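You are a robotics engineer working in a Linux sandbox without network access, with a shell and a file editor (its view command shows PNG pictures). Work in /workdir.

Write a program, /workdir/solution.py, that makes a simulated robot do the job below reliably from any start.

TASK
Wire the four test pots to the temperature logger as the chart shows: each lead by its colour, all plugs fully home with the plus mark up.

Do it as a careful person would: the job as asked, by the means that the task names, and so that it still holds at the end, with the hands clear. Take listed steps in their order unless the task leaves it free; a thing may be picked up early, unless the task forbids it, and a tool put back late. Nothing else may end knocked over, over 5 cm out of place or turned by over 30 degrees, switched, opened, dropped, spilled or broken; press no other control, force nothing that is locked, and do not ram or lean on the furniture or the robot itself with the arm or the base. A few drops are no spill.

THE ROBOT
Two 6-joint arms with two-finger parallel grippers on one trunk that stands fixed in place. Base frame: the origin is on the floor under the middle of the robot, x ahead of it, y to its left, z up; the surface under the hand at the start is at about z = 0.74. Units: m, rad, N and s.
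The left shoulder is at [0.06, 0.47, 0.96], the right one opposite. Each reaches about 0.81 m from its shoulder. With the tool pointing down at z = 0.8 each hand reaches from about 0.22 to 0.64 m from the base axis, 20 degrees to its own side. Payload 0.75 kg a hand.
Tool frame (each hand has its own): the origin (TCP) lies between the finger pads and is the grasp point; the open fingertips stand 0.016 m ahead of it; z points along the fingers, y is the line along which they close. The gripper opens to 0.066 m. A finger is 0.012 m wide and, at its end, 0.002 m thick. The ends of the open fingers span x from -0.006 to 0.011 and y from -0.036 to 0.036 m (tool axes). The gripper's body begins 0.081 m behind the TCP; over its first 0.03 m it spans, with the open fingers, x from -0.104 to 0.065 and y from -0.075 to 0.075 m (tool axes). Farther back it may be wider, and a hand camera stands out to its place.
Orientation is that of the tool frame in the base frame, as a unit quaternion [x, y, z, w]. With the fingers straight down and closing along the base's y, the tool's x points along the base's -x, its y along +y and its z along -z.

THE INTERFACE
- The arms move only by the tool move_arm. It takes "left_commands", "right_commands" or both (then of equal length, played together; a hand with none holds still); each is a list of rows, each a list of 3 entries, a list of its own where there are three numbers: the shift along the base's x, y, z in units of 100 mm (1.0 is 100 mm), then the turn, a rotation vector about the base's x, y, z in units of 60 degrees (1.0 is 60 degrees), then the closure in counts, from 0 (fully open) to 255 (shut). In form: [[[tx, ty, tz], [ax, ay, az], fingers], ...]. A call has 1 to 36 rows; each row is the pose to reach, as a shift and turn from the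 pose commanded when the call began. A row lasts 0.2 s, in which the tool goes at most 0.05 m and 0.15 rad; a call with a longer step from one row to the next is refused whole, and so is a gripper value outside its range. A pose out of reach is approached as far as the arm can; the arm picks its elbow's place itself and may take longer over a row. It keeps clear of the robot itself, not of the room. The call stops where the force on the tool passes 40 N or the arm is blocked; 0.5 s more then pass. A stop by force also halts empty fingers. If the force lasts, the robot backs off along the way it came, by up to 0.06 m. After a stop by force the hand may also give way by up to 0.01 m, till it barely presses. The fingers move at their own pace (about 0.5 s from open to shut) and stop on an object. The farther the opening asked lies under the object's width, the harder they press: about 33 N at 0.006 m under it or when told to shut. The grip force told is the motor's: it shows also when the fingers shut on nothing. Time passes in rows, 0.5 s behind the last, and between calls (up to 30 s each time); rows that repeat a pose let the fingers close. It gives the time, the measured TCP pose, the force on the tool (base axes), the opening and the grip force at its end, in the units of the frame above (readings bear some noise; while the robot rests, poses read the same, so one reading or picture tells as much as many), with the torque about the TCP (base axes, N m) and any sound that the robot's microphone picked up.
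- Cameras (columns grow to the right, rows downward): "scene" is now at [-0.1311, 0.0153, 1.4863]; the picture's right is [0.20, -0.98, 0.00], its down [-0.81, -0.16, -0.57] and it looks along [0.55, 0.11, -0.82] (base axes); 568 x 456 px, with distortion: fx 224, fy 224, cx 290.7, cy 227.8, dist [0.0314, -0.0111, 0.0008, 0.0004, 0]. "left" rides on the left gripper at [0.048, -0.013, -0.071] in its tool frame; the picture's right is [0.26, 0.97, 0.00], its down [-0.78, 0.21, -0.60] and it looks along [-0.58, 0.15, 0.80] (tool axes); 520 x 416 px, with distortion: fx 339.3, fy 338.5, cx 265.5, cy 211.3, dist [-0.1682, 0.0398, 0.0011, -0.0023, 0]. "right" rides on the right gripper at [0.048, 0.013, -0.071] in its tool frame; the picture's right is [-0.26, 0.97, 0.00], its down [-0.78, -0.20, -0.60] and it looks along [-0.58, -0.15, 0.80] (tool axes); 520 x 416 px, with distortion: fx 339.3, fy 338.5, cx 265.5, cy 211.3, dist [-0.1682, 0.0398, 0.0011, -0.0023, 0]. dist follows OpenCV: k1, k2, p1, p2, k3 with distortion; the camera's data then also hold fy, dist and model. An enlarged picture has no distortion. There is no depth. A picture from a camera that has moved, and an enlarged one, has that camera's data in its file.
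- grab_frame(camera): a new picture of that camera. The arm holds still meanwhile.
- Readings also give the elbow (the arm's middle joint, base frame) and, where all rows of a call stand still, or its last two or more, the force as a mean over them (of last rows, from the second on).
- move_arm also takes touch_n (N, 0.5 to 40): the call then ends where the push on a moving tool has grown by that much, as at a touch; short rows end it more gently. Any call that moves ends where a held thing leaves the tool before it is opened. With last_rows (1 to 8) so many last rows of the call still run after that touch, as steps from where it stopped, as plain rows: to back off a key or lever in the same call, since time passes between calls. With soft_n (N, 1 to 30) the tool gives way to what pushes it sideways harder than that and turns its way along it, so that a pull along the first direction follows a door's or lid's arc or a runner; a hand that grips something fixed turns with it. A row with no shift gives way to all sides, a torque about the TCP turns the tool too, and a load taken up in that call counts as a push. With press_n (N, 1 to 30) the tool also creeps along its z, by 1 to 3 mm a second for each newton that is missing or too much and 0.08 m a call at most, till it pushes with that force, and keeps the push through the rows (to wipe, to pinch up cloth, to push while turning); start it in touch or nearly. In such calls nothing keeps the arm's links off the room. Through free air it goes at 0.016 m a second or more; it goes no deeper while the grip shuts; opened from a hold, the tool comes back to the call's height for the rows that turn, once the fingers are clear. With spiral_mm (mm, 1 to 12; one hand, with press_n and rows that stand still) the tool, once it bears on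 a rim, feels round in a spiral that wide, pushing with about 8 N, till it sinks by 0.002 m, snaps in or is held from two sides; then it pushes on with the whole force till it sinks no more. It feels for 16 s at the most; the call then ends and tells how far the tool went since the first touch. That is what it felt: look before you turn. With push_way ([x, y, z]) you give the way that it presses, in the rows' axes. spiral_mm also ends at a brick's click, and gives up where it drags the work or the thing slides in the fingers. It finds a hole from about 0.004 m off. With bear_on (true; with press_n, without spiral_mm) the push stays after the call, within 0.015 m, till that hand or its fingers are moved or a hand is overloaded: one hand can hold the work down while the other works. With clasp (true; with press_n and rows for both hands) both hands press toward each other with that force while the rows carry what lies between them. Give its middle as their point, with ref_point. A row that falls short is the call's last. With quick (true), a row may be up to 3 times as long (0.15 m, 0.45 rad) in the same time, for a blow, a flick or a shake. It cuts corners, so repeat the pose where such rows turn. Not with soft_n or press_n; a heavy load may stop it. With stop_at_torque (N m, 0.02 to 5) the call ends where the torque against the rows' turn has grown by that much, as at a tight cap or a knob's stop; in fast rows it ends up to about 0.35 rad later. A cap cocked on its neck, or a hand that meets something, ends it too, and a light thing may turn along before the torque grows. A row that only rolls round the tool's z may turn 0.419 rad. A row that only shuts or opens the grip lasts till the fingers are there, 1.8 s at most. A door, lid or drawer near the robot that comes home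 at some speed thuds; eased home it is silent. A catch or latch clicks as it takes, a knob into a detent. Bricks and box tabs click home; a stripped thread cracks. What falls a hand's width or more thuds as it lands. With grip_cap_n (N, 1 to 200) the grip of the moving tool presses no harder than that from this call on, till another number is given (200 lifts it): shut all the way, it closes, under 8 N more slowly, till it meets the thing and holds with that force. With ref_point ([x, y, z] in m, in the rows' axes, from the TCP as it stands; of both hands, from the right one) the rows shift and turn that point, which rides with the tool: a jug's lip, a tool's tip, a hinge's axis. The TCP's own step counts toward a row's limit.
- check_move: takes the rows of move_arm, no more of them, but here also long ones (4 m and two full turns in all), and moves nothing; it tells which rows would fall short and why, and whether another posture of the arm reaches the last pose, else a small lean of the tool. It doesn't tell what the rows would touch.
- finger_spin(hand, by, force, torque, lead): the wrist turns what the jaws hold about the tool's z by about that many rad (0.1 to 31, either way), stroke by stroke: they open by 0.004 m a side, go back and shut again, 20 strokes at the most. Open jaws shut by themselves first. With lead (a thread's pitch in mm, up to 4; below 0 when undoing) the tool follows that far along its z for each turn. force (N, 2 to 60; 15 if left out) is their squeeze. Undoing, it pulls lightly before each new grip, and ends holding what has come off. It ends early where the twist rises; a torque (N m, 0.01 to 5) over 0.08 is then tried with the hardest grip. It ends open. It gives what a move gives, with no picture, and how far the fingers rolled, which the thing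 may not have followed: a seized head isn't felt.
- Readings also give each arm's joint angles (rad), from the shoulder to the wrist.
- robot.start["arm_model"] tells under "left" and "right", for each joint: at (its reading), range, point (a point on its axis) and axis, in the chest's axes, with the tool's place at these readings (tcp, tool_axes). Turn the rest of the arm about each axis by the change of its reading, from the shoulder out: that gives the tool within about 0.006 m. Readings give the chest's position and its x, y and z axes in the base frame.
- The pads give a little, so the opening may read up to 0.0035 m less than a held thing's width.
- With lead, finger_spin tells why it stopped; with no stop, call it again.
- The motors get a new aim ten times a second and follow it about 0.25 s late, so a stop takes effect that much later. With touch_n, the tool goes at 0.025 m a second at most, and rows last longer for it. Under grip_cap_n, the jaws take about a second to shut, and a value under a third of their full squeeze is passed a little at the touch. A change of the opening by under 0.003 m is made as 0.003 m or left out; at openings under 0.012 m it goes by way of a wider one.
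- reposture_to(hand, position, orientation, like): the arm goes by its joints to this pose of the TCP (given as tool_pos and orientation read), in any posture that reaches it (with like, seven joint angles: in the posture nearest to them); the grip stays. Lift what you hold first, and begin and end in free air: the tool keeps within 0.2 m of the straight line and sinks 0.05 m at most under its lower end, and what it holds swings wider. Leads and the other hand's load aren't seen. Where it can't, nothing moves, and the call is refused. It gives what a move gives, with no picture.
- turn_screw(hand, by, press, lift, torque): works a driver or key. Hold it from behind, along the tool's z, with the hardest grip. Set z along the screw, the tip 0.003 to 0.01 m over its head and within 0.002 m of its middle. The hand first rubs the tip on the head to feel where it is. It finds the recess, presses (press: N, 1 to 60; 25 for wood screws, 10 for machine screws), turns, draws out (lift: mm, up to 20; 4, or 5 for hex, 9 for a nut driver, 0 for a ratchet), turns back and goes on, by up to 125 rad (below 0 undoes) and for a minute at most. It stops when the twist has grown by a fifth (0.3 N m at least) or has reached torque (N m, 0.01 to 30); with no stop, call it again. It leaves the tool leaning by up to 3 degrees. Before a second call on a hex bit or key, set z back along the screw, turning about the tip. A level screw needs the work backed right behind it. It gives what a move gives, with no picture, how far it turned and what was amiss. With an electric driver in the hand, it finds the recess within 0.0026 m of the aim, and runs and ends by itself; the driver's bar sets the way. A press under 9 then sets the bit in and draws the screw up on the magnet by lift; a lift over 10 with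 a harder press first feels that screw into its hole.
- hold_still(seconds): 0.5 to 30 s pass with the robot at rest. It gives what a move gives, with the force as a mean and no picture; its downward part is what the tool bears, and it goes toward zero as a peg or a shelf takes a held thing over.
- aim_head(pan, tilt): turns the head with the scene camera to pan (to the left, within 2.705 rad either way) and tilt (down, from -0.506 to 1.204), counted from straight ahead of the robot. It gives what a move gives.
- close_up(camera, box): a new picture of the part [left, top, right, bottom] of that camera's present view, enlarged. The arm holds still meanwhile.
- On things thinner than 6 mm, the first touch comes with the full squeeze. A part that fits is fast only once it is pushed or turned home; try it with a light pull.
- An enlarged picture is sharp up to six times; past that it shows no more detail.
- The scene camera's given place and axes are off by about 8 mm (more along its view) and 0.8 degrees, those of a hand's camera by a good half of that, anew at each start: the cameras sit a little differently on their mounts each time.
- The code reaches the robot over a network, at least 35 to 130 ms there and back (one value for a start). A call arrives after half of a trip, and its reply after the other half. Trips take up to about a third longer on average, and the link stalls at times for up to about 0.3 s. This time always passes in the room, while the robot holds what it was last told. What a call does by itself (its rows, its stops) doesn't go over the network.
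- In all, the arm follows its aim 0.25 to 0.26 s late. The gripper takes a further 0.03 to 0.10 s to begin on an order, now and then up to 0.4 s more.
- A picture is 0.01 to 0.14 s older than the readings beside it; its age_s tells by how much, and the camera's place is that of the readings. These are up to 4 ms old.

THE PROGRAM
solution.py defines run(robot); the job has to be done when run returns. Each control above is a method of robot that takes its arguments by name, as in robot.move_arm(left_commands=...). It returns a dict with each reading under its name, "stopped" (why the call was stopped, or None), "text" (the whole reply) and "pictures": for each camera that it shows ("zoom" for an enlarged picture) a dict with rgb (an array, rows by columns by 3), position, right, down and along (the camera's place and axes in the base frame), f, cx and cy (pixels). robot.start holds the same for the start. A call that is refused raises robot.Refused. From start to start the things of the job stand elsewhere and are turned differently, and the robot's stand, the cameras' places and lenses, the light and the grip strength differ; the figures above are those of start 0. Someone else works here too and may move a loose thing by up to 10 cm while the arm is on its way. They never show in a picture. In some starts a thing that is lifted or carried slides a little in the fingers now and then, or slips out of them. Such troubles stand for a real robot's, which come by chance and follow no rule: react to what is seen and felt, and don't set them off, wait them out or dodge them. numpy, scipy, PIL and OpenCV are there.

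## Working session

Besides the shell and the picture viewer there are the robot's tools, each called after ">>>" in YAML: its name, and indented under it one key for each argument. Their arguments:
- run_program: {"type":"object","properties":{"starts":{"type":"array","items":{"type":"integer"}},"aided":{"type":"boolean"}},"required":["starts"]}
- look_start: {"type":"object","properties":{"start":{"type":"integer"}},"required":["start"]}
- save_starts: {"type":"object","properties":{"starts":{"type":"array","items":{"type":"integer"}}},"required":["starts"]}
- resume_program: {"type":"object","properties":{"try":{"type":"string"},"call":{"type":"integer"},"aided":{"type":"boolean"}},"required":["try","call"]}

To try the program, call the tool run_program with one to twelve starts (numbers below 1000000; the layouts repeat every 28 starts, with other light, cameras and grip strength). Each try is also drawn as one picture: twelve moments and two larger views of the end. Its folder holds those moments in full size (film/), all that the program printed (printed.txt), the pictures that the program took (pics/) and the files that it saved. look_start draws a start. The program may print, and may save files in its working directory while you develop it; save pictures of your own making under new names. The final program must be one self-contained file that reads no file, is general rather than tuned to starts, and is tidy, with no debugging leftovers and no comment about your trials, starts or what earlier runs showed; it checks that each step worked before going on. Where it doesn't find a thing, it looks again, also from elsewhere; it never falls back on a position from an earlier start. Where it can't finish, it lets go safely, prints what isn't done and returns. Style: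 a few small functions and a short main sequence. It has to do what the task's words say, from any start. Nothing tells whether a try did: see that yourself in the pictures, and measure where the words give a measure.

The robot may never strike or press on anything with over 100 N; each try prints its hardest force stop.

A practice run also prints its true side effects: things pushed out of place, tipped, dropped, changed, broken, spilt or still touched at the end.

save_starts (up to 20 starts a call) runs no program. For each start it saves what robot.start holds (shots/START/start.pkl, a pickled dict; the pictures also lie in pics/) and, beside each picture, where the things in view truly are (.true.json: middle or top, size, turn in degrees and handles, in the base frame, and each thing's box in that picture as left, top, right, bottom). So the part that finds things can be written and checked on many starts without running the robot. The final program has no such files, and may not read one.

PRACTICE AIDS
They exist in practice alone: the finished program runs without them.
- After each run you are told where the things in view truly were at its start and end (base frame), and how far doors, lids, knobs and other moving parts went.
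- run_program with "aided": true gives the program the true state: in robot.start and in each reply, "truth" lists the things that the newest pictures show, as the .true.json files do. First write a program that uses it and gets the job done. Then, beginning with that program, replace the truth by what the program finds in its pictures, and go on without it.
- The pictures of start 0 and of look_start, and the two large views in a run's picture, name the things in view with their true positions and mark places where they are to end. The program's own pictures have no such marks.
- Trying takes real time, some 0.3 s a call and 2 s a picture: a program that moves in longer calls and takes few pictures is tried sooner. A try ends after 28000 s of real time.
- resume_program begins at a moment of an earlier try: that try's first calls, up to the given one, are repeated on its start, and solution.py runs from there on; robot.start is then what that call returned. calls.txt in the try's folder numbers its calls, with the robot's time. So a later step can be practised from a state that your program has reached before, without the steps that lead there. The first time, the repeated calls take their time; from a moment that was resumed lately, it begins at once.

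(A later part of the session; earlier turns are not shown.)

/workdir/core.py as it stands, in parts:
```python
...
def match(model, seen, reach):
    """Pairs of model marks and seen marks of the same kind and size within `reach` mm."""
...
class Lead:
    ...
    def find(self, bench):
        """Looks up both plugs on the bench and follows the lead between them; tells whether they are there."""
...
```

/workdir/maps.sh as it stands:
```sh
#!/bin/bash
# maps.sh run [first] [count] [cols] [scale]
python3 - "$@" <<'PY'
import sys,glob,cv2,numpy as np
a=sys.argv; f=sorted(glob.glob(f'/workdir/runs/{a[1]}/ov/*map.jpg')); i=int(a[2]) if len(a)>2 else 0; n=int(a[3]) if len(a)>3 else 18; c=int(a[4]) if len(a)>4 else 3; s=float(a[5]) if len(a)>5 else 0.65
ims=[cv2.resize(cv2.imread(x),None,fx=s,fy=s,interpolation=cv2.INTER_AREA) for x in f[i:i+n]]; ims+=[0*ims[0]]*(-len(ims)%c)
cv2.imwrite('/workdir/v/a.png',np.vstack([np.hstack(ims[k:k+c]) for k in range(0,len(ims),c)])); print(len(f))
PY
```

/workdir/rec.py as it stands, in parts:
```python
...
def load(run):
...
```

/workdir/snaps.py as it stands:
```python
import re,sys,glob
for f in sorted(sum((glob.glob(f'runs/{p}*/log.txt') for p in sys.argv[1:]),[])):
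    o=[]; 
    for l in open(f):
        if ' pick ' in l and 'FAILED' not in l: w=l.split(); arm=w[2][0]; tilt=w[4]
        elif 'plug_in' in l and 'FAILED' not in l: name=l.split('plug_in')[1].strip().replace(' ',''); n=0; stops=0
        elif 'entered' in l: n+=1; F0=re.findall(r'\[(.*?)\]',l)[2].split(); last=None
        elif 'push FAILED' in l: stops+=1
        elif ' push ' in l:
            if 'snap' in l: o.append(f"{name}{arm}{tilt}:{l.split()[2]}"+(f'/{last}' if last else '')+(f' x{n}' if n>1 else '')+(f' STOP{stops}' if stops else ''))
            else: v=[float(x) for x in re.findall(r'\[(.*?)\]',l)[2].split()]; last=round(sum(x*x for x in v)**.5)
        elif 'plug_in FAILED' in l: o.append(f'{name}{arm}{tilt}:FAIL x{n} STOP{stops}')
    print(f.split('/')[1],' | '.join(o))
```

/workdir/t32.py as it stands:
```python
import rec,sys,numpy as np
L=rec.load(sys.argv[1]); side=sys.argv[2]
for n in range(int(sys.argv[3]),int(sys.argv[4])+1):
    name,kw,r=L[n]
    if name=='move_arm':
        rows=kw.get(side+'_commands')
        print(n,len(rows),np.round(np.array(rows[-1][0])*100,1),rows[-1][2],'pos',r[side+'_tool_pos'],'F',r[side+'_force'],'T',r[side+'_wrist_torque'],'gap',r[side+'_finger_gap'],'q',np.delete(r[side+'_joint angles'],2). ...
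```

View /workdir/v/a.png

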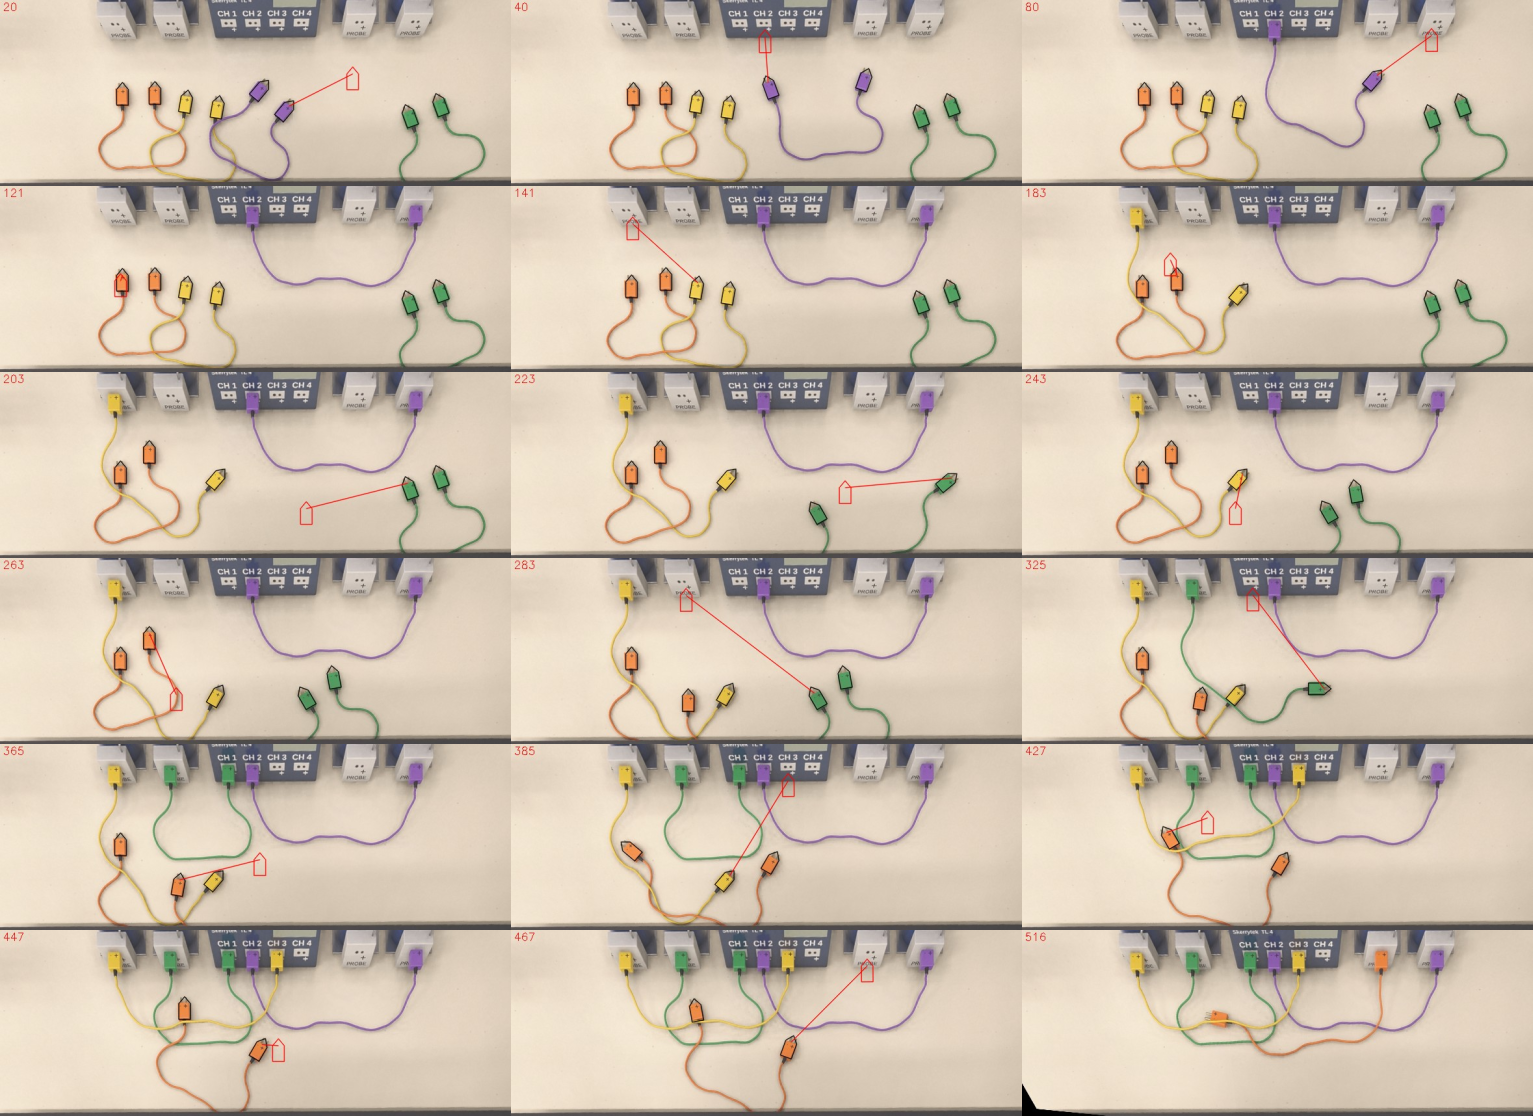

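```bash
cd /workdir; grep -E "PLAN|MOVE|FAILED|MISSING|HEARD" runs/029_start307/log.txt | cut -c1-170 | awk '!(/send FAILED/ && c++>1)' | head -40; ./maps.sh 029_start307 0 12 3 0.65
```

```text
#20 PLAN [y<o,p<y] n14 c30.7 oR>33,34 yR>*(4.4) pL>* gL>33,-6 yL>* pR>*(4.3) gR>38,-12 gL>38,16 gR>* gL>* oR>33,2 oL>33,10 oR>* oL>*
#20 MOVE orange pot 3 from [372. 322.] 20 to [333. 340.]
#40 PLAN [p<y] n14 c27.6 gL>38,-4 yL>*(4.7) yR>47,20 pL>* pR>* gR>38,-12 yR>* gL>38,16 gR>* gL>* oR>33,2(3.0) oL>33,10 oR>* oL>*
#40 MOVE green pot 2 from [ 479. -303.] -10 to [378. -40.]
#60 PLAN [p<y] n13 c25.6 yL>*(4.3) yR>47,20 pL>* pR>* gR>38,-12 yR>* gL>38,16 gR>* gL>* oR>33,2(3.0) oL>33,10 oR>* oL>*
#60 MOVE yellow pot 1 from [415. 173.] -30 to socket
#120 PLAN [p<y] n12 c21.2 yR>47,20 pL>* pR>* gR>38,-12 yR>* gL>38,16 gR>* gL>* oR>33,2 oL>33,10 oR>* oL>*
#120 MOVE yellow CH 3 from [379. 111.] -50 to [468. 200.]
#140 PLAN [] n11 c18.5 pL>* pR>* gR>38,-12 yR>* gL>38,16 gR>* gL>* oR>33,2(3.0) oL>33,10 oR>* oL>*
#140 MOVE purple CH 2 from [475.  47.] -30 to socket
#181 PLAN [] n10 c17.3 pR>* gR>38,-12 yR>* gL>38,16 gR>* gL>* oR>33,2 oL>33,10 oR>* oL>*
#181 MOVE purple pot 4 from [439. -15.] -30 to socket
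#191 pick FAILED the fingers did not close on the purple plug's sides
#198 PLAN [] n10 c17.8 pR>* gR>38,-12 yR>* gL>38,16 gR>* gL>* oR>33,2 oL>33,10 oR>* oL>*
#198 MOVE purple pot 4 from [441. -13.] -30 to socket
#234 send FAILED the right arm stopped in row 2 (right hand): the force on the tool passed its limit at 40 N (the readings are from after the stop); the commanded pose is
#234 push FAILED the right arm stopped in row 2 (right hand): the force on the tool passed its limit at 40 N (the readings are from after the stop); the commanded pose is
#235 send FAILED the right arm stopped in row 2 (right hand): the force on the tool passed its limit at 40 N (the readings are from after the stop); the commanded pose is
#235 push FAILED the right arm stopped in row 2 (right hand): the force on the tool passed its limit at 40 N (the readings are from after the stop); the commanded pose is
#236 push FAILED the right arm stopped in row 2 (right hand): the force on the tool passed its limit at 40 N (the readings are from after the stop); the commanded pose is
#237 push FAILED the right arm stopped in row 2 (right hand): the force on the tool passed its limit at 40 N (the readings are from after the stop); the commanded pose is
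#268 push FAILED the right arm stopped in row 2 (right hand): the force on the tool passed its limit at 40 N (the readings are from after the stop); the commanded pose is
#270 push FAILED the right arm stopped in row 2 (right hand): the force on the tool passed its limit at 40 N (the readings are from after the stop); the commanded pose is
#271 push FAILED the right arm stopped in row 3 (right hand): the force on the tool passed its limit at 40 N (the readings are from after the stop); the commanded pose is
#319 push FAILED the right arm stopped in row 2 (right hand): the force on the tool passed its limit at 40 N (the readings are from after the stop); the commanded pose is
#320 push FAILED the right arm stopped in row 2 (right hand): the force on the tool passed its limit at 40 N (the readings are from after the stop); the commanded pose is
#321 push FAILED the right arm stopped in row 2 (right hand): the force on the tool passed its limit at 40 N (the readings are from after the stop); the commanded pose is
#350 push FAILED the right arm stopped in row 2 (right hand): the force on the tool passed its limit at 40 N (the readings are from after the stop); the commanded pose is
#352 push FAILED the right arm stopped in row 2 (right hand): the force on the tool passed its limit at 40 N (the readings are from after the stop); the commanded pose is
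#353 push FAILED the right arm stopped in row 2 (right hand): the force on the tool passed its limit at 40 N (the readings are from after the stop); the commanded pose is
#384 push FAILED the right arm stopped in row 2 (right hand): the force on the tool passed its limit at 40 N (the readings are from after the stop); the commanded pose is
#385 push FAILED the right arm stopped in row 2 (right hand): the force on the tool passed its limit at 40 N (the readings are from after the stop); the commanded pose is
#386 push FAILED the right arm stopped in row 2 (right hand): the force on the tool passed its limit at 40 N (the readings are from after the stop); the commanded pose is
#394 plug_in FAILED the purple plug did not go into pot 4
#403 PLAN [] n10 c17.7 pR>* gR>38,-12 yR>* gL>38,16 gR>* gL>* oR>33,2(3.0) oL>33,10 oR>* oL>*
#403 MOVE purple pot 4 from [427.  17.] 40 to socket
#405 sight_plug FAILED the purple plug doesn't show its plus mark
#405 pick FAILED the purple plug doesn't show its plus mark
#412 PLAN [] n10 c18.1 pR>*(3.1) gR>38,-12 yR>* gL>38,16 gR>* gL>* oR>33,2 oL>33,10 oR>* oL>*
#412 MOVE purple pot 4 from [427.  17.] 40 to socket
15
```

View /workdir/v/a.png

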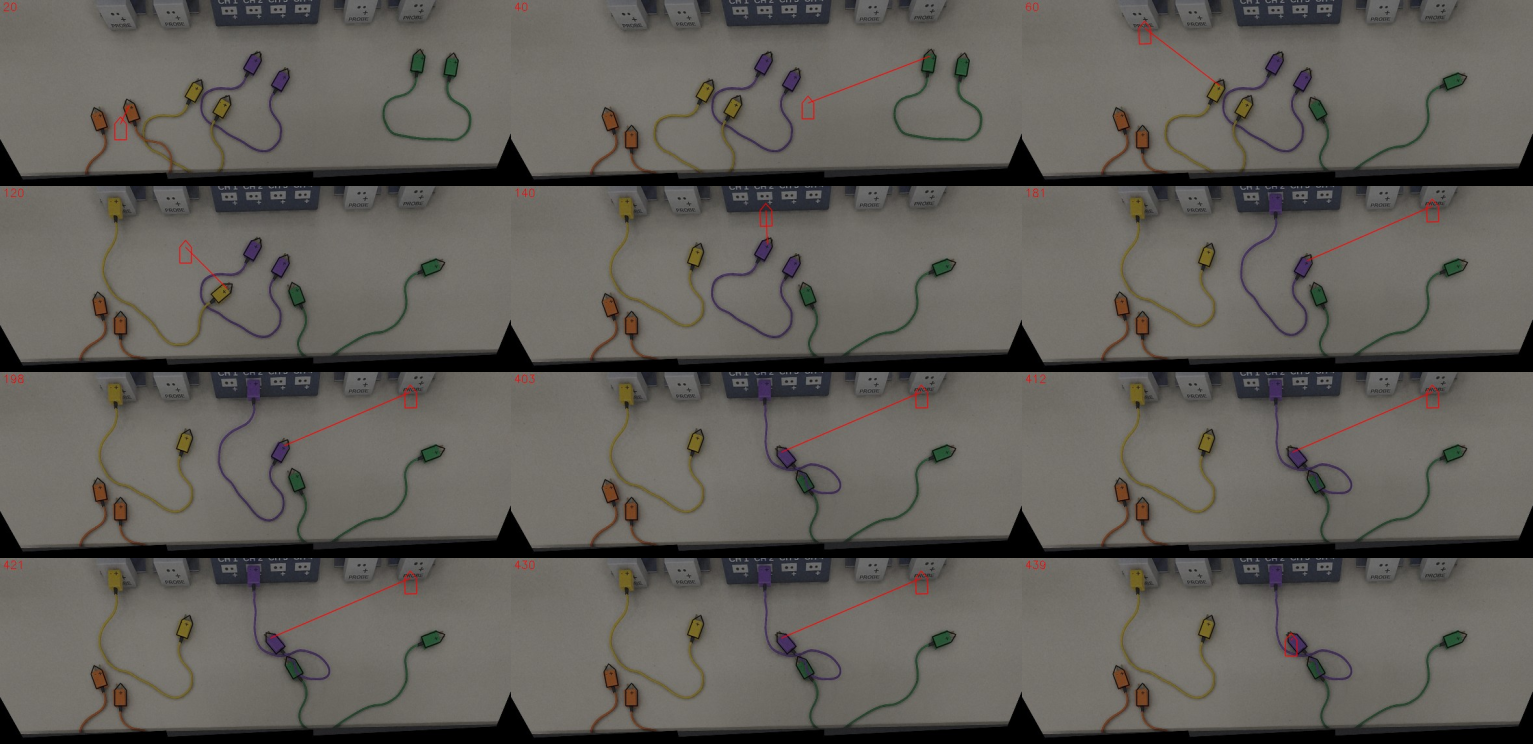

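```bash
cd /workdir; awk -F'[# ]' '$2>=198 && $2<=300' runs/029_start307/log.txt | grep -v "send FAILED" | cut -c1-150; python3 t32.py 029_start307 right 224 240 | cut -c1-220; python3 snaps.py 029 | tail -30
```

```text
#198 PLAN [] n10 c17.8 pR>* gR>38,-12 yR>* gL>38,16 gR>* gL>* oR>33,2 oL>33,10 oR>* oL>*
#198 MOVE purple pot 4 from [441. -13.] -30 to socket
#198  pick right purple 22 tip 1.0
#200    plug [ 6.7 -2.7 -6.2] 3 q [0.63, -0.4, 1.44]
#202    plug [-0.8  0.5  1.9] 0 q [0.75, -0.39, 1.32]
#205    plug [ 0.2 -0.1 -0.1] 0 q [0.76, -0.4, 1.29]
#209   held [-1.7  0.5 -9. ] [ 0.1 -2.   2.1] gap 0.0239
#209  plug_in pot 4
#211    sock 8 [-7.3 -2.8 -3.7] [ 0.1 -0.7  0. ] at [-84.6  23.9  16.3] [ 0.9  3.4 -0.7]
#213    holes [ 0.8 -1.3  0.6] at [-60.5   0.2  -1. ] [ 0.2  0.1 -0.6]
#215    holes [ 0.5  0.1 -0.3] at [-42.6   1.1  -1.4] [0.3 0.1 0.1]
#217    holes [ 0.5 -0.6 -0.4] at [-29.6   0.7  -0. ] [-0.3  0.1  0.2]
#219    holes [ 0.3 -0.  -0.1] at [-23.7   0.5   0.8] [ 0.   0.3 -0.2]
#228   entered [-10.6   0.2   0. ] [ 0.1  0.2 -0.1] [-12.9  -4.7   4.9] held [-2.5  0.9 -8.6] [-0.2 -0.1  1.2] q [1.79, -0.34, 0.5]
#229    push 3.5 [-9.8 -0.2 -0.1] [-0.1  0.1 -0.1] [-10.7  -2.1   4.5] 
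#230    push 7.0 [-8.  -0.5 -0. ] [-0.1 -0.1  0.2] [-11.8  -2.8   1.2] 
#231    push 10.5 [-5.4 -0.5 -0.2] [-0.  -0.2 -0. ] [-15.4  -0.1   1.7] 
#232    push 14.0 [-3.9 -0.3 -0.1] [-0.2 -0.   0.2] [-23.9  -2.1   2.5] 
#233    push 17.5 [-3.  -0.3 -0.2] [-0.2 -0.1  0.5] [-31.9  -3.2   5.5] 
#234 push FAILED the right arm stopped in row 2 (right hand): the force on the tool passed its limit at 40 N (the readings are from after the stop); t
#235 push FAILED the right arm stopped in row 2 (right hand): the force on the tool passed its limit at 40 N (the readings are from after the stop); t
#236 push FAILED the right arm stopped in row 2 (right hand): the force on the tool passed its limit at 40 N (the readings are from after the stop); t
#237 push FAILED the right arm stopped in row 2 (right hand): the force on the tool passed its limit at 40 N (the readings are from after the stop); t
#237   draw_out
#238    push -1.0 [-3.5 -0.3  0.3] [-0.1 -0.4  0.5] [11.4  3.7 -3.5] 
#239    push -3.0 [-3.3 -0.3  0.1] [ 0.  -0.5  0.3] [12.4  2.8 -2.1] 
#240    push -5.0 [-3.4 -0.4  0.2] [ 0.1 -0.6  0.1] [13.4  2.3 -3.3] 
#241    push -7.0 [-4.5 -0.4  0.3] [ 0.2 -0.4  0.1] [5.2 0.2 0. ] 
#242    push -9.0 [-7.4 -0.1  0.3] [ 0.1 -0.1 -0. ] [13.9  1.6  0.6] 
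#243    push -11.0 [-11.2   0.2  -0.3] [-0.1  0.2 -0.3] [ 9.9 -1.8  2.1] 
#244    push -13.0 [-24.    5.6  -7. ] [-0.3  1.2  0.1] [ 6.9  3.5 -2. ] 
#247    holes [-0.3  0.2 -0. ] at [-42.1   0.3  -2.3] [-0.2 -1.5 -0.9]
#249    holes [-0.2  0.3 -0.1] at [-31.1  -1.    0.2] [ 0.1  0.1 -0.5]
#251    holes [ 0.6 -0.2 -0.3] at [-24.6  -0.1   1.4] [0.2 0.4 0.2]
#262   entered [-10.8   0.2  -0.7] [-0.1  0.7  0.1] [-14.3  -5.9   3.1] held [-2.4  0.8 -8.4] [-0.2 -1.6  0.4] q [1.77, -0.28, 0.53]
#263    push 3.5 [-7.4 -0.2 -0.4] [-0.  -0.1 -0.3] [-6.1 -0.4  2.6] 
#264    push 7.0 [-5.7 -0.  -0.5] [-0.1 -0.  -0.2] [-19.4  -4.4   3.1] 
#265    push 10.5 [-4.7  0.1 -0.5] [-0.1 -0.  -0.1] [-21.9  -3.7   7. ] 
#266    push 14.0 [-3.1 -0.3 -0.8] [-0.1 -0.1 -0.1] [-27.8  -3.8   8.7] 
#267    push 17.5 [-3.  -0.2 -0.9] [-0.4  0.1  0.3] [-31.7  -4.6   9.6] 
#268 push FAILED the right arm stopped in row 2 (right hand): the force on the tool passed its limit at 40 N (the readings are from after the stop); t
#269    push 24.5 [-3.  -0.2 -1. ] [-0.4  0.3  0.3] [-36.7  -1.3   6.5] 
#270 push FAILED the right arm stopped in row 2 (right hand): the force on the tool passed its limit at 40 N (the readings are from after the stop); t
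#271 push FAILED the right arm stopped in row 3 (right hand): the force on the tool passed its limit at 40 N (the readings are from after the stop); t
#271   draw_out
#272    push -1.0 [-3.6 -0.3  0.3] [-0.3 -0.   0.2] [10.4  3.1 -3.1] 
#273    push -3.0 [-3.5 -0.4  0.4] [-0.2 -0.4 -0. ] [14.9  4.6 -2.3] 
#274    push -5.0 [-3.7 -0.1  0.5] [-0.1 -0.4  0.1] [17.   2.  -3.2] 
#275    push -7.0 [-4.2 -0.2  0.4] [-0.  -0.5  0.1] [13.   1.1 -2. ] 
#276    push -9.0 [-7.7  0.1  0.5] [-0.1 -0.  -0.1] [12.8  1.6  0.6] 
#277    push -11.0 [-12.    0.1   0.1] [-0.1  0.1 -0.5] [ 9.9 -0.2  3.2] 
#278    push -13.0 [-25.9   5.3  -7.2] [-0.5  1.5  0.4] [ 8.6  4.5 -1.6] 
#281    holes [-0.3  0.2  0.3] at [-42.   -0.4  -2.7] [-0.5 -0.9 -0.6]
#283    holes [ 0.1  0.5 -0.2] at [-33.1   0.4   0.9] [ 0.4  0.6 -0. ]
#285    holes [ 0.1 -0.4 -0.3] at [-23.9  -0.5   0. ] [-0.  -0.   0.1]
#293   entered [-13.8   0.5  -0.4] [-0.3  0.1 -0.1] [-14.3  -5.    4.4] held [-2.2  0.7 -8.4] [-0.2 -2.7  0. ] q [1.77, -0.27, 0.54]
#293   draw_out
#294    push -1.0 [-15.1   0.3  -1.8] [-0.3  0.1  0.1] [ 9.3  5.  -4.3] 
#295    push -3.0 [-19.2   1.1  -3.8] [-0.3  0.2  0.5] [10.2  5.  -4.5] 
#298    holes [-0.4  0.5  0.5] at [-40.3  -0.4   0.2] [-0.5 -0.3  0.6]
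#300    holes [-0.1 -0.3 -0. ] at [-31.9  -0.6   0.1] [ 0.1  0.5 -0.3]
224 1 [ 1.5  0.5 -0. ] 255 pos [0.5066, -0.282, 0.7951] F [-8.0, -3.7, 2.9] T [-0.07, 0.03, -0.02] gap 0.0239 q [0.468, 0.525, 1.819, -0.368, 0.483, 0.693] None 
225 1 [1.5 0.3 0.9] 255 pos [0.5087, -0.2814, 0.7967] F [-9.5, -3.9, 2.1] T [0.13, -0.19, 0.06] gap 0.0239 q [0.464, 0.525, 1.812, -0.361, 0.483, 0.682] None 
226 1 [ 1.5 -0.1 -0.1] 255 pos [0.5101, -0.2815, 0.7963] F [-9.1, -4.4, 3.4] T [0.13, -0.17, 0.06] gap 0.0239 q [0.464, 0.529, 1.805, -0.36, 0.487, 0.681] None 
227 1 [ 1.5 -0.   0.1] 255 pos [0.5107, -0.2816, 0.7967] F [-10.5, -5.7, 2.6] T [0.06, -0.18, 0.03] gap 0.0239 q [0.463, 0.531, 1.799, -0.354, 0.492, 0.677] None 
228 1 [ 1.5  0.1 -0.1] 255 pos [0.5121, -0.2813, 0.7966] F [-12.9, -4.7, 4.9] T [0.08, -0.12, 0.0] gap 0.0239 q [0.463, 0.534, 1.794, -0.353, 0.494, 0.674] None 
229 2 [ 3.2 -2.3  1.4] 255 pos [0.5128, -0.2816, 0.7965] F [-10.7, -2.1, 4.5] T [-0.17, 0.18, -0.06] gap 0.0239 q [0.463, 0.536, 1.791, -0.36, 0.497, 0.679] None 
230 2 [ 4.  -1.4  2.4] 255 pos [0.5146, -0.2819, 0.7965] F [-11.8, -2.8, 1.2] T [-0.05, 0.26, -0.03] gap 0.0239 q [0.459, 0.538, 1.789, -0.358, 0.492, 0.67] None 
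231 2 [ 5.1 -1.4  2.4] 255 pos [0.5171, -0.2818, 0.7963] F [-15.4, -0.1, 1.7] T [-0.02, 0.28, -0.03] gap 0.0239 q [0.457, 0.543, 1.778, -0.356, 0.496, 0.668] None 
232 2 [ 5.8 -1.5  2.4] 255 pos [0.5187, -0.2816, 0.7964] F [-23.9, -2.1, 2.5] T [-0.05, 0.33, 0.0] gap 0.0239 q [0.456, 0.548, 1.768, -0.346, 0.504, 0.654] None 
233 2 [ 4.7 -1.6  2.5] 255 pos [0.5195, -0.2816, 0.7963] F [-31.9, -3.2, 5.5] T [0.27, 0.27, 0.24] gap 0.0239 q [0.456, 0.55, 1.766, -0.351, 0.501, 0.653] None 
234 2 [ 4.  -1.6  2.5] 255 pos [0.5194, -0.2817, 0.7966] F [-7.0, -3.2, 5.4] T [0.2, -0.27, 0.12] gap 0.0239 q [0.454, 0.55, 1.763, -0.342, 0.51, 0.639] STOP 
235 2 [ 22.8 -12.    9.5] 255 pos [0.5195, -0.2817, 0.7966] F [-6.3, -2.4, 5.5] T [0.2, -0.26, 0.11] gap 0.0238 q [0.456, 0.552, 1.761, -0.34, 0.511, 0.635] STOP 
236 2 [ 25.9 -13.7  12.1] 255 pos [0.5195, -0.2817, 0.7966] F [-6.9, -2.6, 5.2] T [0.22, -0.28, 0.12] gap 0.0238 q [0.456, 0.552, 1.759, -0.34, 0.515, 0.634] STOP 
237 2 [ 29.  -15.3  14.6] 255 pos [0.5195, -0.2816, 0.7966] F [-7.0, -2.6, 4.9] T [0.21, -0.26, 0.14] gap 0.0238 q [0.456, 0.552, 1.758, -0.34, 0.517, 0.632] STOP 
238 2 [-2.5  2.5  6.5] 255 pos [0.519, -0.2817, 0.7965] F [11.4, 3.7, -3.5] T [-0.1, 0.05, -0.01] gap 0.0239 q [0.456, 0.546, 1.773, -0.356, 0.494, 0.66] None 
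239 2 [-2.   0.8 -1.4] 255 pos [0.5191, -0.2817, 0.7963] F [12.4, 2.8, -2.1] T [-0.1, 0.14, -0.05] gap 0.0239 q [0.456, 0.546, 1.777, -0.363, 0.489, 0.668] None 
240 2 [-1.7  0.8 -1.4] 255 pos [0.519, -0.2817, 0.7964] F [13.4, 2.3, -3.3] T [-0.11, -0.13, -0.02] gap 0.0239 q [0.456, 0.545, 1.777, -0.36, 0.489, 0.668] None 
029_start280 pot4r22:17.5/19 | pot1l22:14.0/23 | CH3l26:14.0/24 | CH1l26:14.0/21 | pot2l26:14.0/26 | CH4l33:14.0/30 | pot3r26:14.0/24
029_start281 CH3l36:14.0/25 | pot1l26:14.0/21 | pot2l22:17.5/19 | CH1l26:17.5/25 | CH2l30:14.0/28 | pot4r26:14.0/23 | pot3r22:14.0/25 | CH4r30:21.0/21 x3
029_start284 CH2l33:14.0/23 | pot4r26:14.0/21 | CH3l36:14.0/27 | pot1l26:17.5/21 | pot3r22:17.5/16 | CH4r30:14.0/23 | pot2l26:21.0/20 | CH1l26:14.0/23
029_start287 CH3r36:14.0/25 | CH2l30:17.5/26 x2 | pot1l26:17.5/19 x2 | pot2l22:17.5/27 | CH1l26:17.5/20 | pot4r26:21.0/25 | pot3r26:17.5/26 | CH4r30:17.5/24 x2
029_start291 pot1l26:24.5/33 x2 | CH3l36:14.0/28 x2 | CH2l30:17.5/22 | pot2l22:17.5/25 x2 | CH1l26:17.5/21 x2 | pot4r26:17.5/17 | pot3r26:17.5/19 | CH4r30:17.5/18
029_start296 CH2l30:10.5/24 | pot4r26:17.5/21 | CH3l36:14.0/27 | pot1l26:17.5/18 | CH1l30:17.5/24 | pot2l26:21.0/20 | pot3r22:14.0/23 | CH4r30:17.5/23
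029_start297 CH2l26:10.5/26 | pot1l26:17.5/20 | CH3l30:17.5/18 | pot4r22:14.0/23 | CH1l26:14.0/22 | pot2l26:17.5/24 | CH4l33:14.0/27 | pot3r26:17.5/20
029_start298 CH2l30:14.0/29 | pot4r26:17.5/22 | pot1l26:21.0/20 | pot2l22:17.5/20 | CH1l26:17.5/27 | CH3l33:17.5/26 | pot3r26:14.0/21
029_start301 CH3l36:17.5/23 | pot1l26:17.5/24 | CH2l36:17.5/23 x2 | pot2l22:17.5/26 | CH1l26:17.5/24 | pot4r26:17.5/22 | pot3r22:14.0/24 | CH4r30:17.5/27
029_start304 CH2l26:17.5/21 | pot4r22:17.5/23 | CH3l26:14.0/19 | pot1l22:17.5/23 | CH1l26:14.0/19 | CH4l22:17.5/17 | pot3r22:14.0/20 x2 | pot2l22:21.0/18
029_start305 CH2r36:14.0/17 | pot4r26:14.0/22 | CH3r30:17.5/30 | pot1l26:17.5/24 | pot2l22:17.5/21 x2 | CH1l30:14.0/25 | pot3r26:10.5/27 | CH4r26:14.0/20
029_start307 pot1l22:17.5/19 x2 | CH2l30:17.5/28 | pot4r22:FAIL x6 STOP16
```

```bash
cd /workdir; cat > t36.py <<'E'
import re,glob,sys,numpy as np
H=[]
for f in sorted(sum((glob.glob(f'runs/{r}_*/log.txt') for r in sys.argv[1:]),[])):
    last=''
    for l in open(f):
        if ' pick ' in l and 'FAILED' not in l: last=l.strip()
        if 'MOVE' in l: mv=l.strip()
        m=re.match(r'#(\d+)   held \[(.*?)\] \[(.*?)\] gap (.*)',l)
        if m:
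            v=np.array((m[2]+' '+m[3]+' '+m[4]).split(),float); H.append(v)
            if abs(v[0])>3.5 or abs(v[2])>2.8 or abs(v[3:6]).max()>5: print(f[5:-8],l.strip(),'|',last,'|',mv[mv.index('MOVE')+5:])
        if 'pick FAILED' in l: print(f[5:-8],l.strip()[:70],'|',last,'|',mv[mv.index('MOVE')+5:])
H=np.array(H); print(len(H),H.mean(0).round(2),H.std(0).round(2))
E
python3 t36.py 026 027 029 | cut -c1-230; python3 t32.py 029_start307 right 186 192 | cut -c1-150;  python3 t32.py 029_start307 right 203 209 | cut -c1-150
```

```text
026_start58 #662   held [-3.8 -0.5 -2.8] [ 0.3  1.1 -1. ] gap 0.0239 | #652  pick right purple 26 tip 1.0 | purple CH 2 from [397.  -9.] 40 to [389. -20.] STUCK
026_start59 #49   held [ 4.1  0.  -0.8] [ 0.1 -0.1 -0.9] gap 0.024 | #39  pick left purple 33 tip 1.0 | purple CH 2 from [451. -71.] -30 to socket
026_start59 #321 pick FAILED the yellow plug is not where it was | #319  pick left yellow 36 tip 1.0 | yellow CH 3 from [381. 329.] 10 to socket
026_start65 #225   held [  2.6   0.9 -12.1] [2.3 2.9 0.1] gap 0.0236 | #215  pick left purple 26 tip 1.0 | purple CH 2 from [403.  31.] 40 to socket
027_start86 #382 pick FAILED the orange plug's outline is unclear | #372  pick left orange 18 tip 1.0 | orange pot 3 from [311. 221.] -10 to [310.  20.]
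027_start87 #67 pick FAILED the right arm stopped in row 1 (right hand): the force | #58  pick right green 26 tip 1.0 | green CH 1 from [ 395. -272.] 0 to [ 394. -300.]
027_start87 #83 pick FAILED the right arm stopped in row 1 (right hand): the force | #74  pick right green 30 tip 1.0 | green CH 1 from [ 395. -276.] 0 to [ 349. -320.]
027_start93 #30   held [-1.6  0.3 -2.9] [ 0.5  0.6 -0.5] gap 0.0239 | #20  pick left purple 30 tip 1.0 | purple CH 2 from [393. -35.] -10 to socket
027_start93 #343   held [-2.7 -0.7 -3. ] [0.4 0.6 0.1] gap 0.0239 | #333  pick right orange 30 tip 1.0 | orange CH 4 from [395. 105.] 60 to socket
027_start94 #30   held [-5.  -0.1  1.7] [-0.2 -7.5 -1.7] gap 0.024 | #20  pick left purple 26 tip 4.5 | purple CH 2 from [435.  36.] 0 to [361.  80.] hemmed
027_start97 #301   held [ 3.5  2.4 -8.3] [4.  8.  2.4] gap 0.0238 | #291  pick left green 13 tip 1.0 | green pot 2 from [327. -15.] 30 to [377. 160.]
029_start280 #137   held [-1.7 -0.3 -4.7] [-1.3 -0.8 -0.1] gap 0.0239 | #126  pick right purple 22 tip 1.0 | purple pot 4 from [361.  27.] -30 to socket
029_start280 #379   held [-6.1  0.8 -2. ] [-0.3  2.1  2.5] gap 0.0239 | #368  pick left orange 22 tip 1.0 | orange pot 3 from [311. 424.] 0 to [314. 220.]
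029_start287 #476   held [ 0.4  0.4 -3.1] [ 0.2 -0.8  1.9] gap 0.0241 | #465  pick right orange 26 tip 1.0 | orange pot 3 from [362.  36.] -20 to socket
029_start296 #315   held [-1.8  0.2 -3. ] [-0.1 -0.  -1.2] gap 0.0239 | #304  pick left green 30 tip 1.0 | green CH 1 from [ 351. -113.] -50 to socket
029_start297 #173   held [10.7 -1.3 -0.3] [ 0.6  0.2 -3.1] gap 0.0244 | #162  pick left yellow 30 tip 1.0 | yellow CH 3 from [471. 201.] 10 to socket
029_start297 #316   held [-4.3  0.5 -2.2] [1.3 0.5 1. ] gap 0.0241 | #305  pick left green 26 tip 1.0 | green CH 1 from [ 346. -122.] -70 to socket
029_start297 #396 pick FAILED the fingers did not close on the orange plug's sides | #385  pick left orange 22 tip 1.0 | orange pot 3 from [327. 337.] -10 to [323. 220.]
029_start298 #294   held [-2.5  0.7 -7.8] [-0.2 -0.8  0.1] gap 0.0239 | #283  pick left green 22 tip 1.0 | green pot 2 from [309. -53.] 30 to socket
029_start298 #478   held [-2.2 -0.2 -2.9] [-0.  -0.5  0.2] gap 0.0239 | #467  pick right orange 26 tip 1.0 | orange pot 3 from [358.  -4.] -20 to socket
029_start304 #296 pick FAILED the fingers did not close on the orange plug's sides | #286  pick left orange 18 tip 1.0 | orange pot 3 from [315. 233.] -10 to [311.  40.]
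029_start304 #313 pick FAILED the fingers did not close on the orange plug's sides | #303  pick left orange 13 tip 1.0 | orange pot 3 from [311. 215.] -10 to [311.  -0.]
029_start304 #330 pick FAILED the fingers did not close on the orange plug's sides | #320  pick left orange 8 tip 1.0 | orange pot 3 from [302. 186.] -20 to [311.  -0.]
029_start304 #347 pick FAILED the fingers did not close on the orange plug's sides | #337  pick left orange 8 tip 1.0 | orange pot 3 from [296. 178.] -20 to [401.  80.]
029_start304 #361 pick FAILED the orange plug doesn't show its plus mark | #354  pick left orange 2 tip 1.0 | orange pot 3 from [289. 163.] -30 to [311.  -0.]
029_start304 #459   held [-4.2  1.1 -2.8] [0.9 1.2 1. ] gap 0.024 | #448  pick left green 26 tip 1.0 | green CH 1 from [287. -99.] -80 to socket
029_start305 #311 pick FAILED the fingers did not close on the green plug's sides | #301  pick left green 13 tip 1.0 | green pot 2 from [317. -53.] 30 to [364. 120.]
029_start307 #51   held [-0.1  0.8 -3.1] [ 0.5  0.5 -0. ] gap 0.0238 | #40  pick right green 26 tip 1.0 | green pot 2 from [ 479. -303.] -10 to [378. -40.]
029_start307 #71   held [ 5.1  0.3 -0.5] [0.3 0.1 0. ] gap 0.0238 | #60  pick left yellow 22 tip 1.0 | yellow pot 1 from [415. 173.] -30 to socket
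029_start307 #191 pick FAILED the fingers did not close on the purple plug's sides | #181  pick right purple 26 tip 1.0 | purple pot 4 from [439. -15.] -30 to socket
029_start307 #209   held [-1.7  0.5 -9. ] [ 0.1 -2.   2.1] gap 0.0239 | #198  pick right purple 22 tip 1.0 | purple pot 4 from [441. -13.] -30 to socket
029_start307 #405 pick FAILED the purple plug doesn't show its plus mark | #403  pick right purple 30 tip 1.0 | purple pot 4 from [427.  17.] 40 to socket
029_start307 #414 pick FAILED the purple plug doesn't show its plus mark | #412  pick right purple 33 tip 1.0 | purple pot 4 from [427.  17.] 40 to socket
029_start307 #423 pick FAILED the purple plug doesn't show its plus mark | #421  pick right purple 36 tip 1.0 | purple pot 4 from [427.  17.] 40 to socket
029_start307 #432 pick FAILED the purple plug doesn't show its plus mark | #430  pick right purple 26 tip 1.0 | purple pot 4 from [427.  17.] 40 to socket
029_start307 #441 pick FAILED the purple plug doesn't show its plus mark | #439  pick left purple 22 tip 1.0 | purple pot 4 from [427.  17.] 40 to [423.  20.]
029_start307 #450 pick FAILED the purple plug doesn't show its plus mark | #448  pick right purple 22 tip 1.0 | purple pot 4 from [427.  17.] 40 to socket
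029_start307 #459 pick FAILED the purple plug doesn't show its plus mark | #457  pick right purple 30 tip 1.0 | purple pot 4 from [427.  17.] 40 to socket
387 [-0.19  0.19 -0.89 -0.09 -0.07  0.13  0.02] [1.55 0.57 1.14 0.62 1.12 1.03 0.  ]
186 3 [ -4.2  -2.4 -28.2] 0 pos [0.4127, -0.0045, 0.7739] F [-4.4, -8.0, 3.3] T [-0.07, 0.13, -0.09] gap 0.0658 q [1.072, 1.093, 0.787, -0.464, 1.302,
187 1 [0. 0. 0.] 120 pos [0.4129, -0.0034, 0.7741] F [0.9, -0.8, 2.4] T [-0.15, 0.14, -0.07] gap 0.0348 q [1.072, 1.093, 0.787, -0.466, 1.297, 1.634] 
189 6 [ 5.8  4.2 -7.4] 120 pos [0.4168, 0.0023, 0.7716] F [-5.5, -9.6, 6.7] T [-0.24, 0.19, -0.09] gap 0.035 q [1.072, 1.107, 0.77, -0.473, 1.276, 1.6
190 2 [ 2.5  7.9 25. ] 120 pos [0.4183, 0.0046, 0.7739] F [2.2, 3.8, -2.0] T [-0.17, 0.01, -0.09] gap 0.0348 q [1.072, 1.107, 0.761, -0.473, 1.274, 1.
191 1 [0. 0. 0.] 255 pos [0.4182, 0.0043, 0.7748] F [-3.6, -6.7, -2.2] T [0.18, -0.06, 0.09] gap 0.0 q [1.072, 1.107, 0.759, -0.473, 1.278, 1.632] Non
192 2 [1.4 2.  3.2] 255 pos [0.4189, 0.0058, 0.7764] F [0.6, 2.9, -2.4] T [-0.15, 0.15, -0.11] gap 0.0 q [1.072, 1.105, 0.754, -0.475, 1.278, 1.634] N
203 3 [ -2.1   1.5 -23.7] 0 pos [0.4174, -0.0007, 0.775] F [-4.5, -8.7, 2.7] T [-0.12, 0.15, -0.09] gap 0.066 q [1.045, 1.1, 0.75, -0.391, 1.299, 1.55
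204 1 [0. 0. 0.] 120 pos [0.417, 0.0003, 0.7758] F [-9.2, -16.1, 2.8] T [0.19, 0.02, 0.04] gap 0.035 q [1.047, 1.1, 0.749, -0.391, 1.299, 1.562] None 
206 6 [  2.3  -3.5 -15.2] 120 pos [0.4192, 0.0004, 0.7661] F [2.9, 2.8, 2.4] T [-0.17, 0.12, -0.1] gap 0.035 q [1.044, 1.112, 0.757, -0.394, 1.269, 1.
207 2 [ 1.9  4.4 20.3] 120 pos [0.4182, -0.0019, 0.7637] F [9.4, 15.6, -4.0] T [-0.15, 0.1, -0.05] gap 0.035 q [1.042, 1.112, 0.764, -0.396, 1.271, 1.
208 1 [0. 0. 0.] 255 pos [0.4179, -0.0026, 0.7638] F [-1.3, -3.7, -0.1] T [0.19, -0.12, 0.04] gap 0.0239 q [1.044, 1.11, 0.766, -0.396, 1.274, 1.574] 
```

```bash
cd /workdir; cat > t37.py <<'E'
import rec,sys,numpy as np
L=rec.load(sys.argv[1]); side=sys.argv[2]
for n0 in map(int,sys.argv[3:]):
  for n in range(n0-7,n0+1):
    name,kw,r=L[n]
    if name=='move_arm' and side+'_commands' in kw:
        rows=kw.get(side+'_commands'); t=r['text']; i=t.find('short')
        print(sys.argv[1][9:],n,len(rows),np.round(np.array(rows[-1][0])*100,1),rows[-1][2],'pos',r[side+'_tool_pos'],'F',r[side+'_force'],'gap',r[side+'_finger_gap'],r['stopped'] and 'STOP' or '',t[max(0,i-60):i+90].replace('\n',' ') if i>=0 else '')
E
python3 t37.py 029_start304 left 296 313 347; python3 t37.py 029_start305 left 311; python3 t37.py 029_start297 left 396;  python3 t37.py 029_start298 left 294; python3 t37.py 027_start97 left 301; python3 t37.py 026_start65 left 225
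```

```text
304 289 4 [ 16.1  -1.  -20. ] 0 pos [0.3044, 0.2582, 0.7856] F [-5.7, 4.3, 4.0] gap 0.066  
304 291 3 [ -7.1   0.7 -16.8] 0 pos [0.3018, 0.2562, 0.7706] F [1.3, -0.8, 4.0] gap 0.066  
304 292 1 [0. 0. 0.] 120 pos [0.3016, 0.2564, 0.7701] F [1.0, 0.2, 5.1] gap 0.035  
304 294 6 [  6.9  -1.7 -11.6] 120 pos [0.3101, 0.2516, 0.7696] F [-10.3, 6.9, 30.2] gap 0.0353  
304 295 3 [ 5.9 -6.2 17.3] 120 pos [0.3107, 0.2509, 0.77] F [0.8, 0.4, 1.5] gap 0.035  
304 296 1 [0. 0. 0.] 255 pos [0.3111, 0.2501, 0.7704] F [1.5, -0.6, -0.6] gap 0.0  
304 306 4 [ 12.8  -1.6 -20.3] 0 pos [0.2983, 0.2358, 0.7857] F [-4.7, 4.1, 4.3] gap 0.066  
304 308 3 [ -5.6   3.1 -17. ] 0 pos [0.2969, 0.2357, 0.7706] F [0.9, -0.7, 6.7] gap 0.066  
304 309 1 [0. 0. 0.] 120 pos [0.2968, 0.2359, 0.7702] F [0.9, 0.6, 6.4] gap 0.035  
304 311 6 [  3.9  -6.2 -12.4] 120 pos [0.3039, 0.2275, 0.7695] F [-8.7, 9.7, 34.3] gap 0.0355  
304 312 3 [ 7.4 -5.4 18.2] 120 pos [0.3041, 0.227, 0.7697] F [-0.7, -1.4, 5.1] gap 0.0348  
304 313 1 [0. 0. 0.] 255 pos [0.3052, 0.2267, 0.7701] F [1.0, -2.5, 0.5] gap 0.0  
304 340 4 [ 12.5  -2.9 -17.7] 0 pos [0.2843, 0.1977, 0.7855] F [-5.4, 4.2, 3.6] gap 0.066  
304 342 3 [ -6.3   2.5 -16.7] 0 pos [0.282, 0.1979, 0.7713] F [1.1, -1.3, 4.6] gap 0.066  
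304 343 1 [0. 0. 0.] 120 pos [0.2819, 0.1981, 0.7711] F [1.1, -1.2, 3.6] gap 0.035  
304 345 6 [  4.5  -5.  -13.1] 120 pos [0.2888, 0.1901, 0.77] F [-8.6, 9.1, 29.5] gap 0.0353  
304 346 3 [ 6.3 -6.5 19.1] 120 pos [0.2891, 0.1894, 0.7703] F [-2.4, 2.3, 1.4] gap 0.035  
304 347 1 [0. 0. 0.] 255 pos [0.2899, 0.1894, 0.7704] F [-0.4, 0.8, 0.2] gap 0.0  
305 304 3 [ 4.5 -7.1 11. ] 0 pos [0.2909, -0.0611, 0.7846] F [7.0, -17.6, -3.0] gap 0.0659  
305 306 3 [  0.5   7.1 -31.3] 0 pos [0.2921, -0.0593, 0.7727] F [0.7, -4.3, 0.6] gap 0.0659  
305 307 1 [0. 0. 0.] 120 pos [0.2924, -0.0591, 0.7725] F [0.0, -1.2, 0.9] gap 0.0349  
305 309 6 [ 2.2 -7.3 -3. ] 120 pos [0.2954, -0.067, 0.7737] F [-0.9, -0.8, 3.0] gap 0.0349  
305 310 2 [ 1.3 -8.  23.4] 120 pos [0.2956, -0.0682, 0.7783] F [-2.5, 7.9, -1.5] gap 0.0349  
305 311 1 [0. 0. 0.] 255 pos [0.2957, -0.0684, 0.7787] F [-2.3, 6.4, -2.2] gap 0.0  
297 390 6 [  0.1   1.2 -15.1] 0 pos [0.2943, 0.3441, 0.7719] F [-5.2, 2.3, 3.2] gap 0.0658  
297 391 1 [0. 0. 0.] 120 pos [0.2945, 0.3441, 0.7717] F [-4.7, 2.8, 2.9] gap 0.035  
297 393 26 [  2.7   0.6 -13.8] 120 pos [0.3011, 0.3438, 0.7589] F [2.0, 1.1, 2.5] gap 0.035  
297 394 36 [-35.6  -1.3  -8.3] 120 pos [0.2898, 0.3305, 0.7584] F [2.9, 5.6, 7.0] gap 0.0361   row 12 (row 12: joint 6 at its end (1 is at the shoulder); short by 0.004 m and 0.035 rad) right_tool_pos: [0.3059, -0.5282, 1.0019] right_orientatio
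297 395 29 [39.3 -0.5 12.8] 120 pos [0.323, 0.3279, 0.7707] F [-2.0, 2.8, 5.4] gap 0.035  
297 396 1 [0. 0. 0.] 255 pos [0.3235, 0.3278, 0.7707] F [-2.4, 1.7, 4.3] gap 0.0  
298 288 3 [  1.5   2.9 -26.5] 0 pos [0.3031, -0.0515, 0.7784] F [-1.1, 3.8, 2.4] gap 0.0658  
298 289 1 [0. 0. 0.] 120 pos [0.3033, -0.051, 0.7772] F [-7.6, 21.2, 2.1] gap 0.0348  
298 291 6 [ -1.9   3.2 -14.6] 120 pos [0.3032, -0.0489, 0.7664] F [-0.6, -1.4, 2.7] gap 0.0348  
298 292 2 [-0.4 -2.1 17.7] 120 pos [0.3024, -0.046, 0.7653] F [4.0, -12.1, -2.5] gap 0.0348  
298 293 1 [0. 0. 0.] 255 pos [0.302, -0.0457, 0.7654] F [1.0, -2.6, -0.2] gap 0.0239  
97 294 3 [ 14.2   4.9 -13.9] 0 pos [0.3012, -0.0193, 0.7852] F [2.3, -6.3, 3.0] gap 0.0659  
97 296 3 [ -0.3  -4.9 -10.5] 0 pos [0.3011, -0.0204, 0.7743] F [-5.4, 14.6, 3.0] gap 0.0659  
97 297 1 [0. 0. 0.] 120 pos [0.3013, -0.0207, 0.7734] F [-5.6, 13.7, 3.0] gap 0.0349  
97 299 6 [  3.1   2.5 -17.7] 120 pos [0.3032, -0.0218, 0.7604] F [0.1, -0.8, 3.0] gap 0.0349  
97 300 1 [0. 0. 0.] 255 pos [0.304, -0.022, 0.76] F [1.0, -3.2, 6.1] gap 0.0238  
65 218 4 [ 5.9  2.8 -1.3] 0 pos [0.3748, -0.0005, 0.7777] F [9.6, -20.4, -4.0] gap 0.0661  
65 220 3 [  0.4   5.8 -28.4] 0 pos [0.3777, 0.0003, 0.7729] F [-0.4, 0.9, 2.5] gap 0.0661  
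65 221 1 [0. 0. 0.] 120 pos [0.3776, 0.0001, 0.7705] F [2.7, -6.7, 2.4] gap 0.035  
65 223 6 [ 2.6 -7.5 -5.8] 120 pos [0.3799, -0.0056, 0.7652] F [-7.6, 16.8, 2.5] gap 0.035  
65 224 1 [0. 0. 0.] 255 pos [0.3802, -0.0058, 0.7653] F [-4.0, 9.3, 3.9] gap 0.0236  
```

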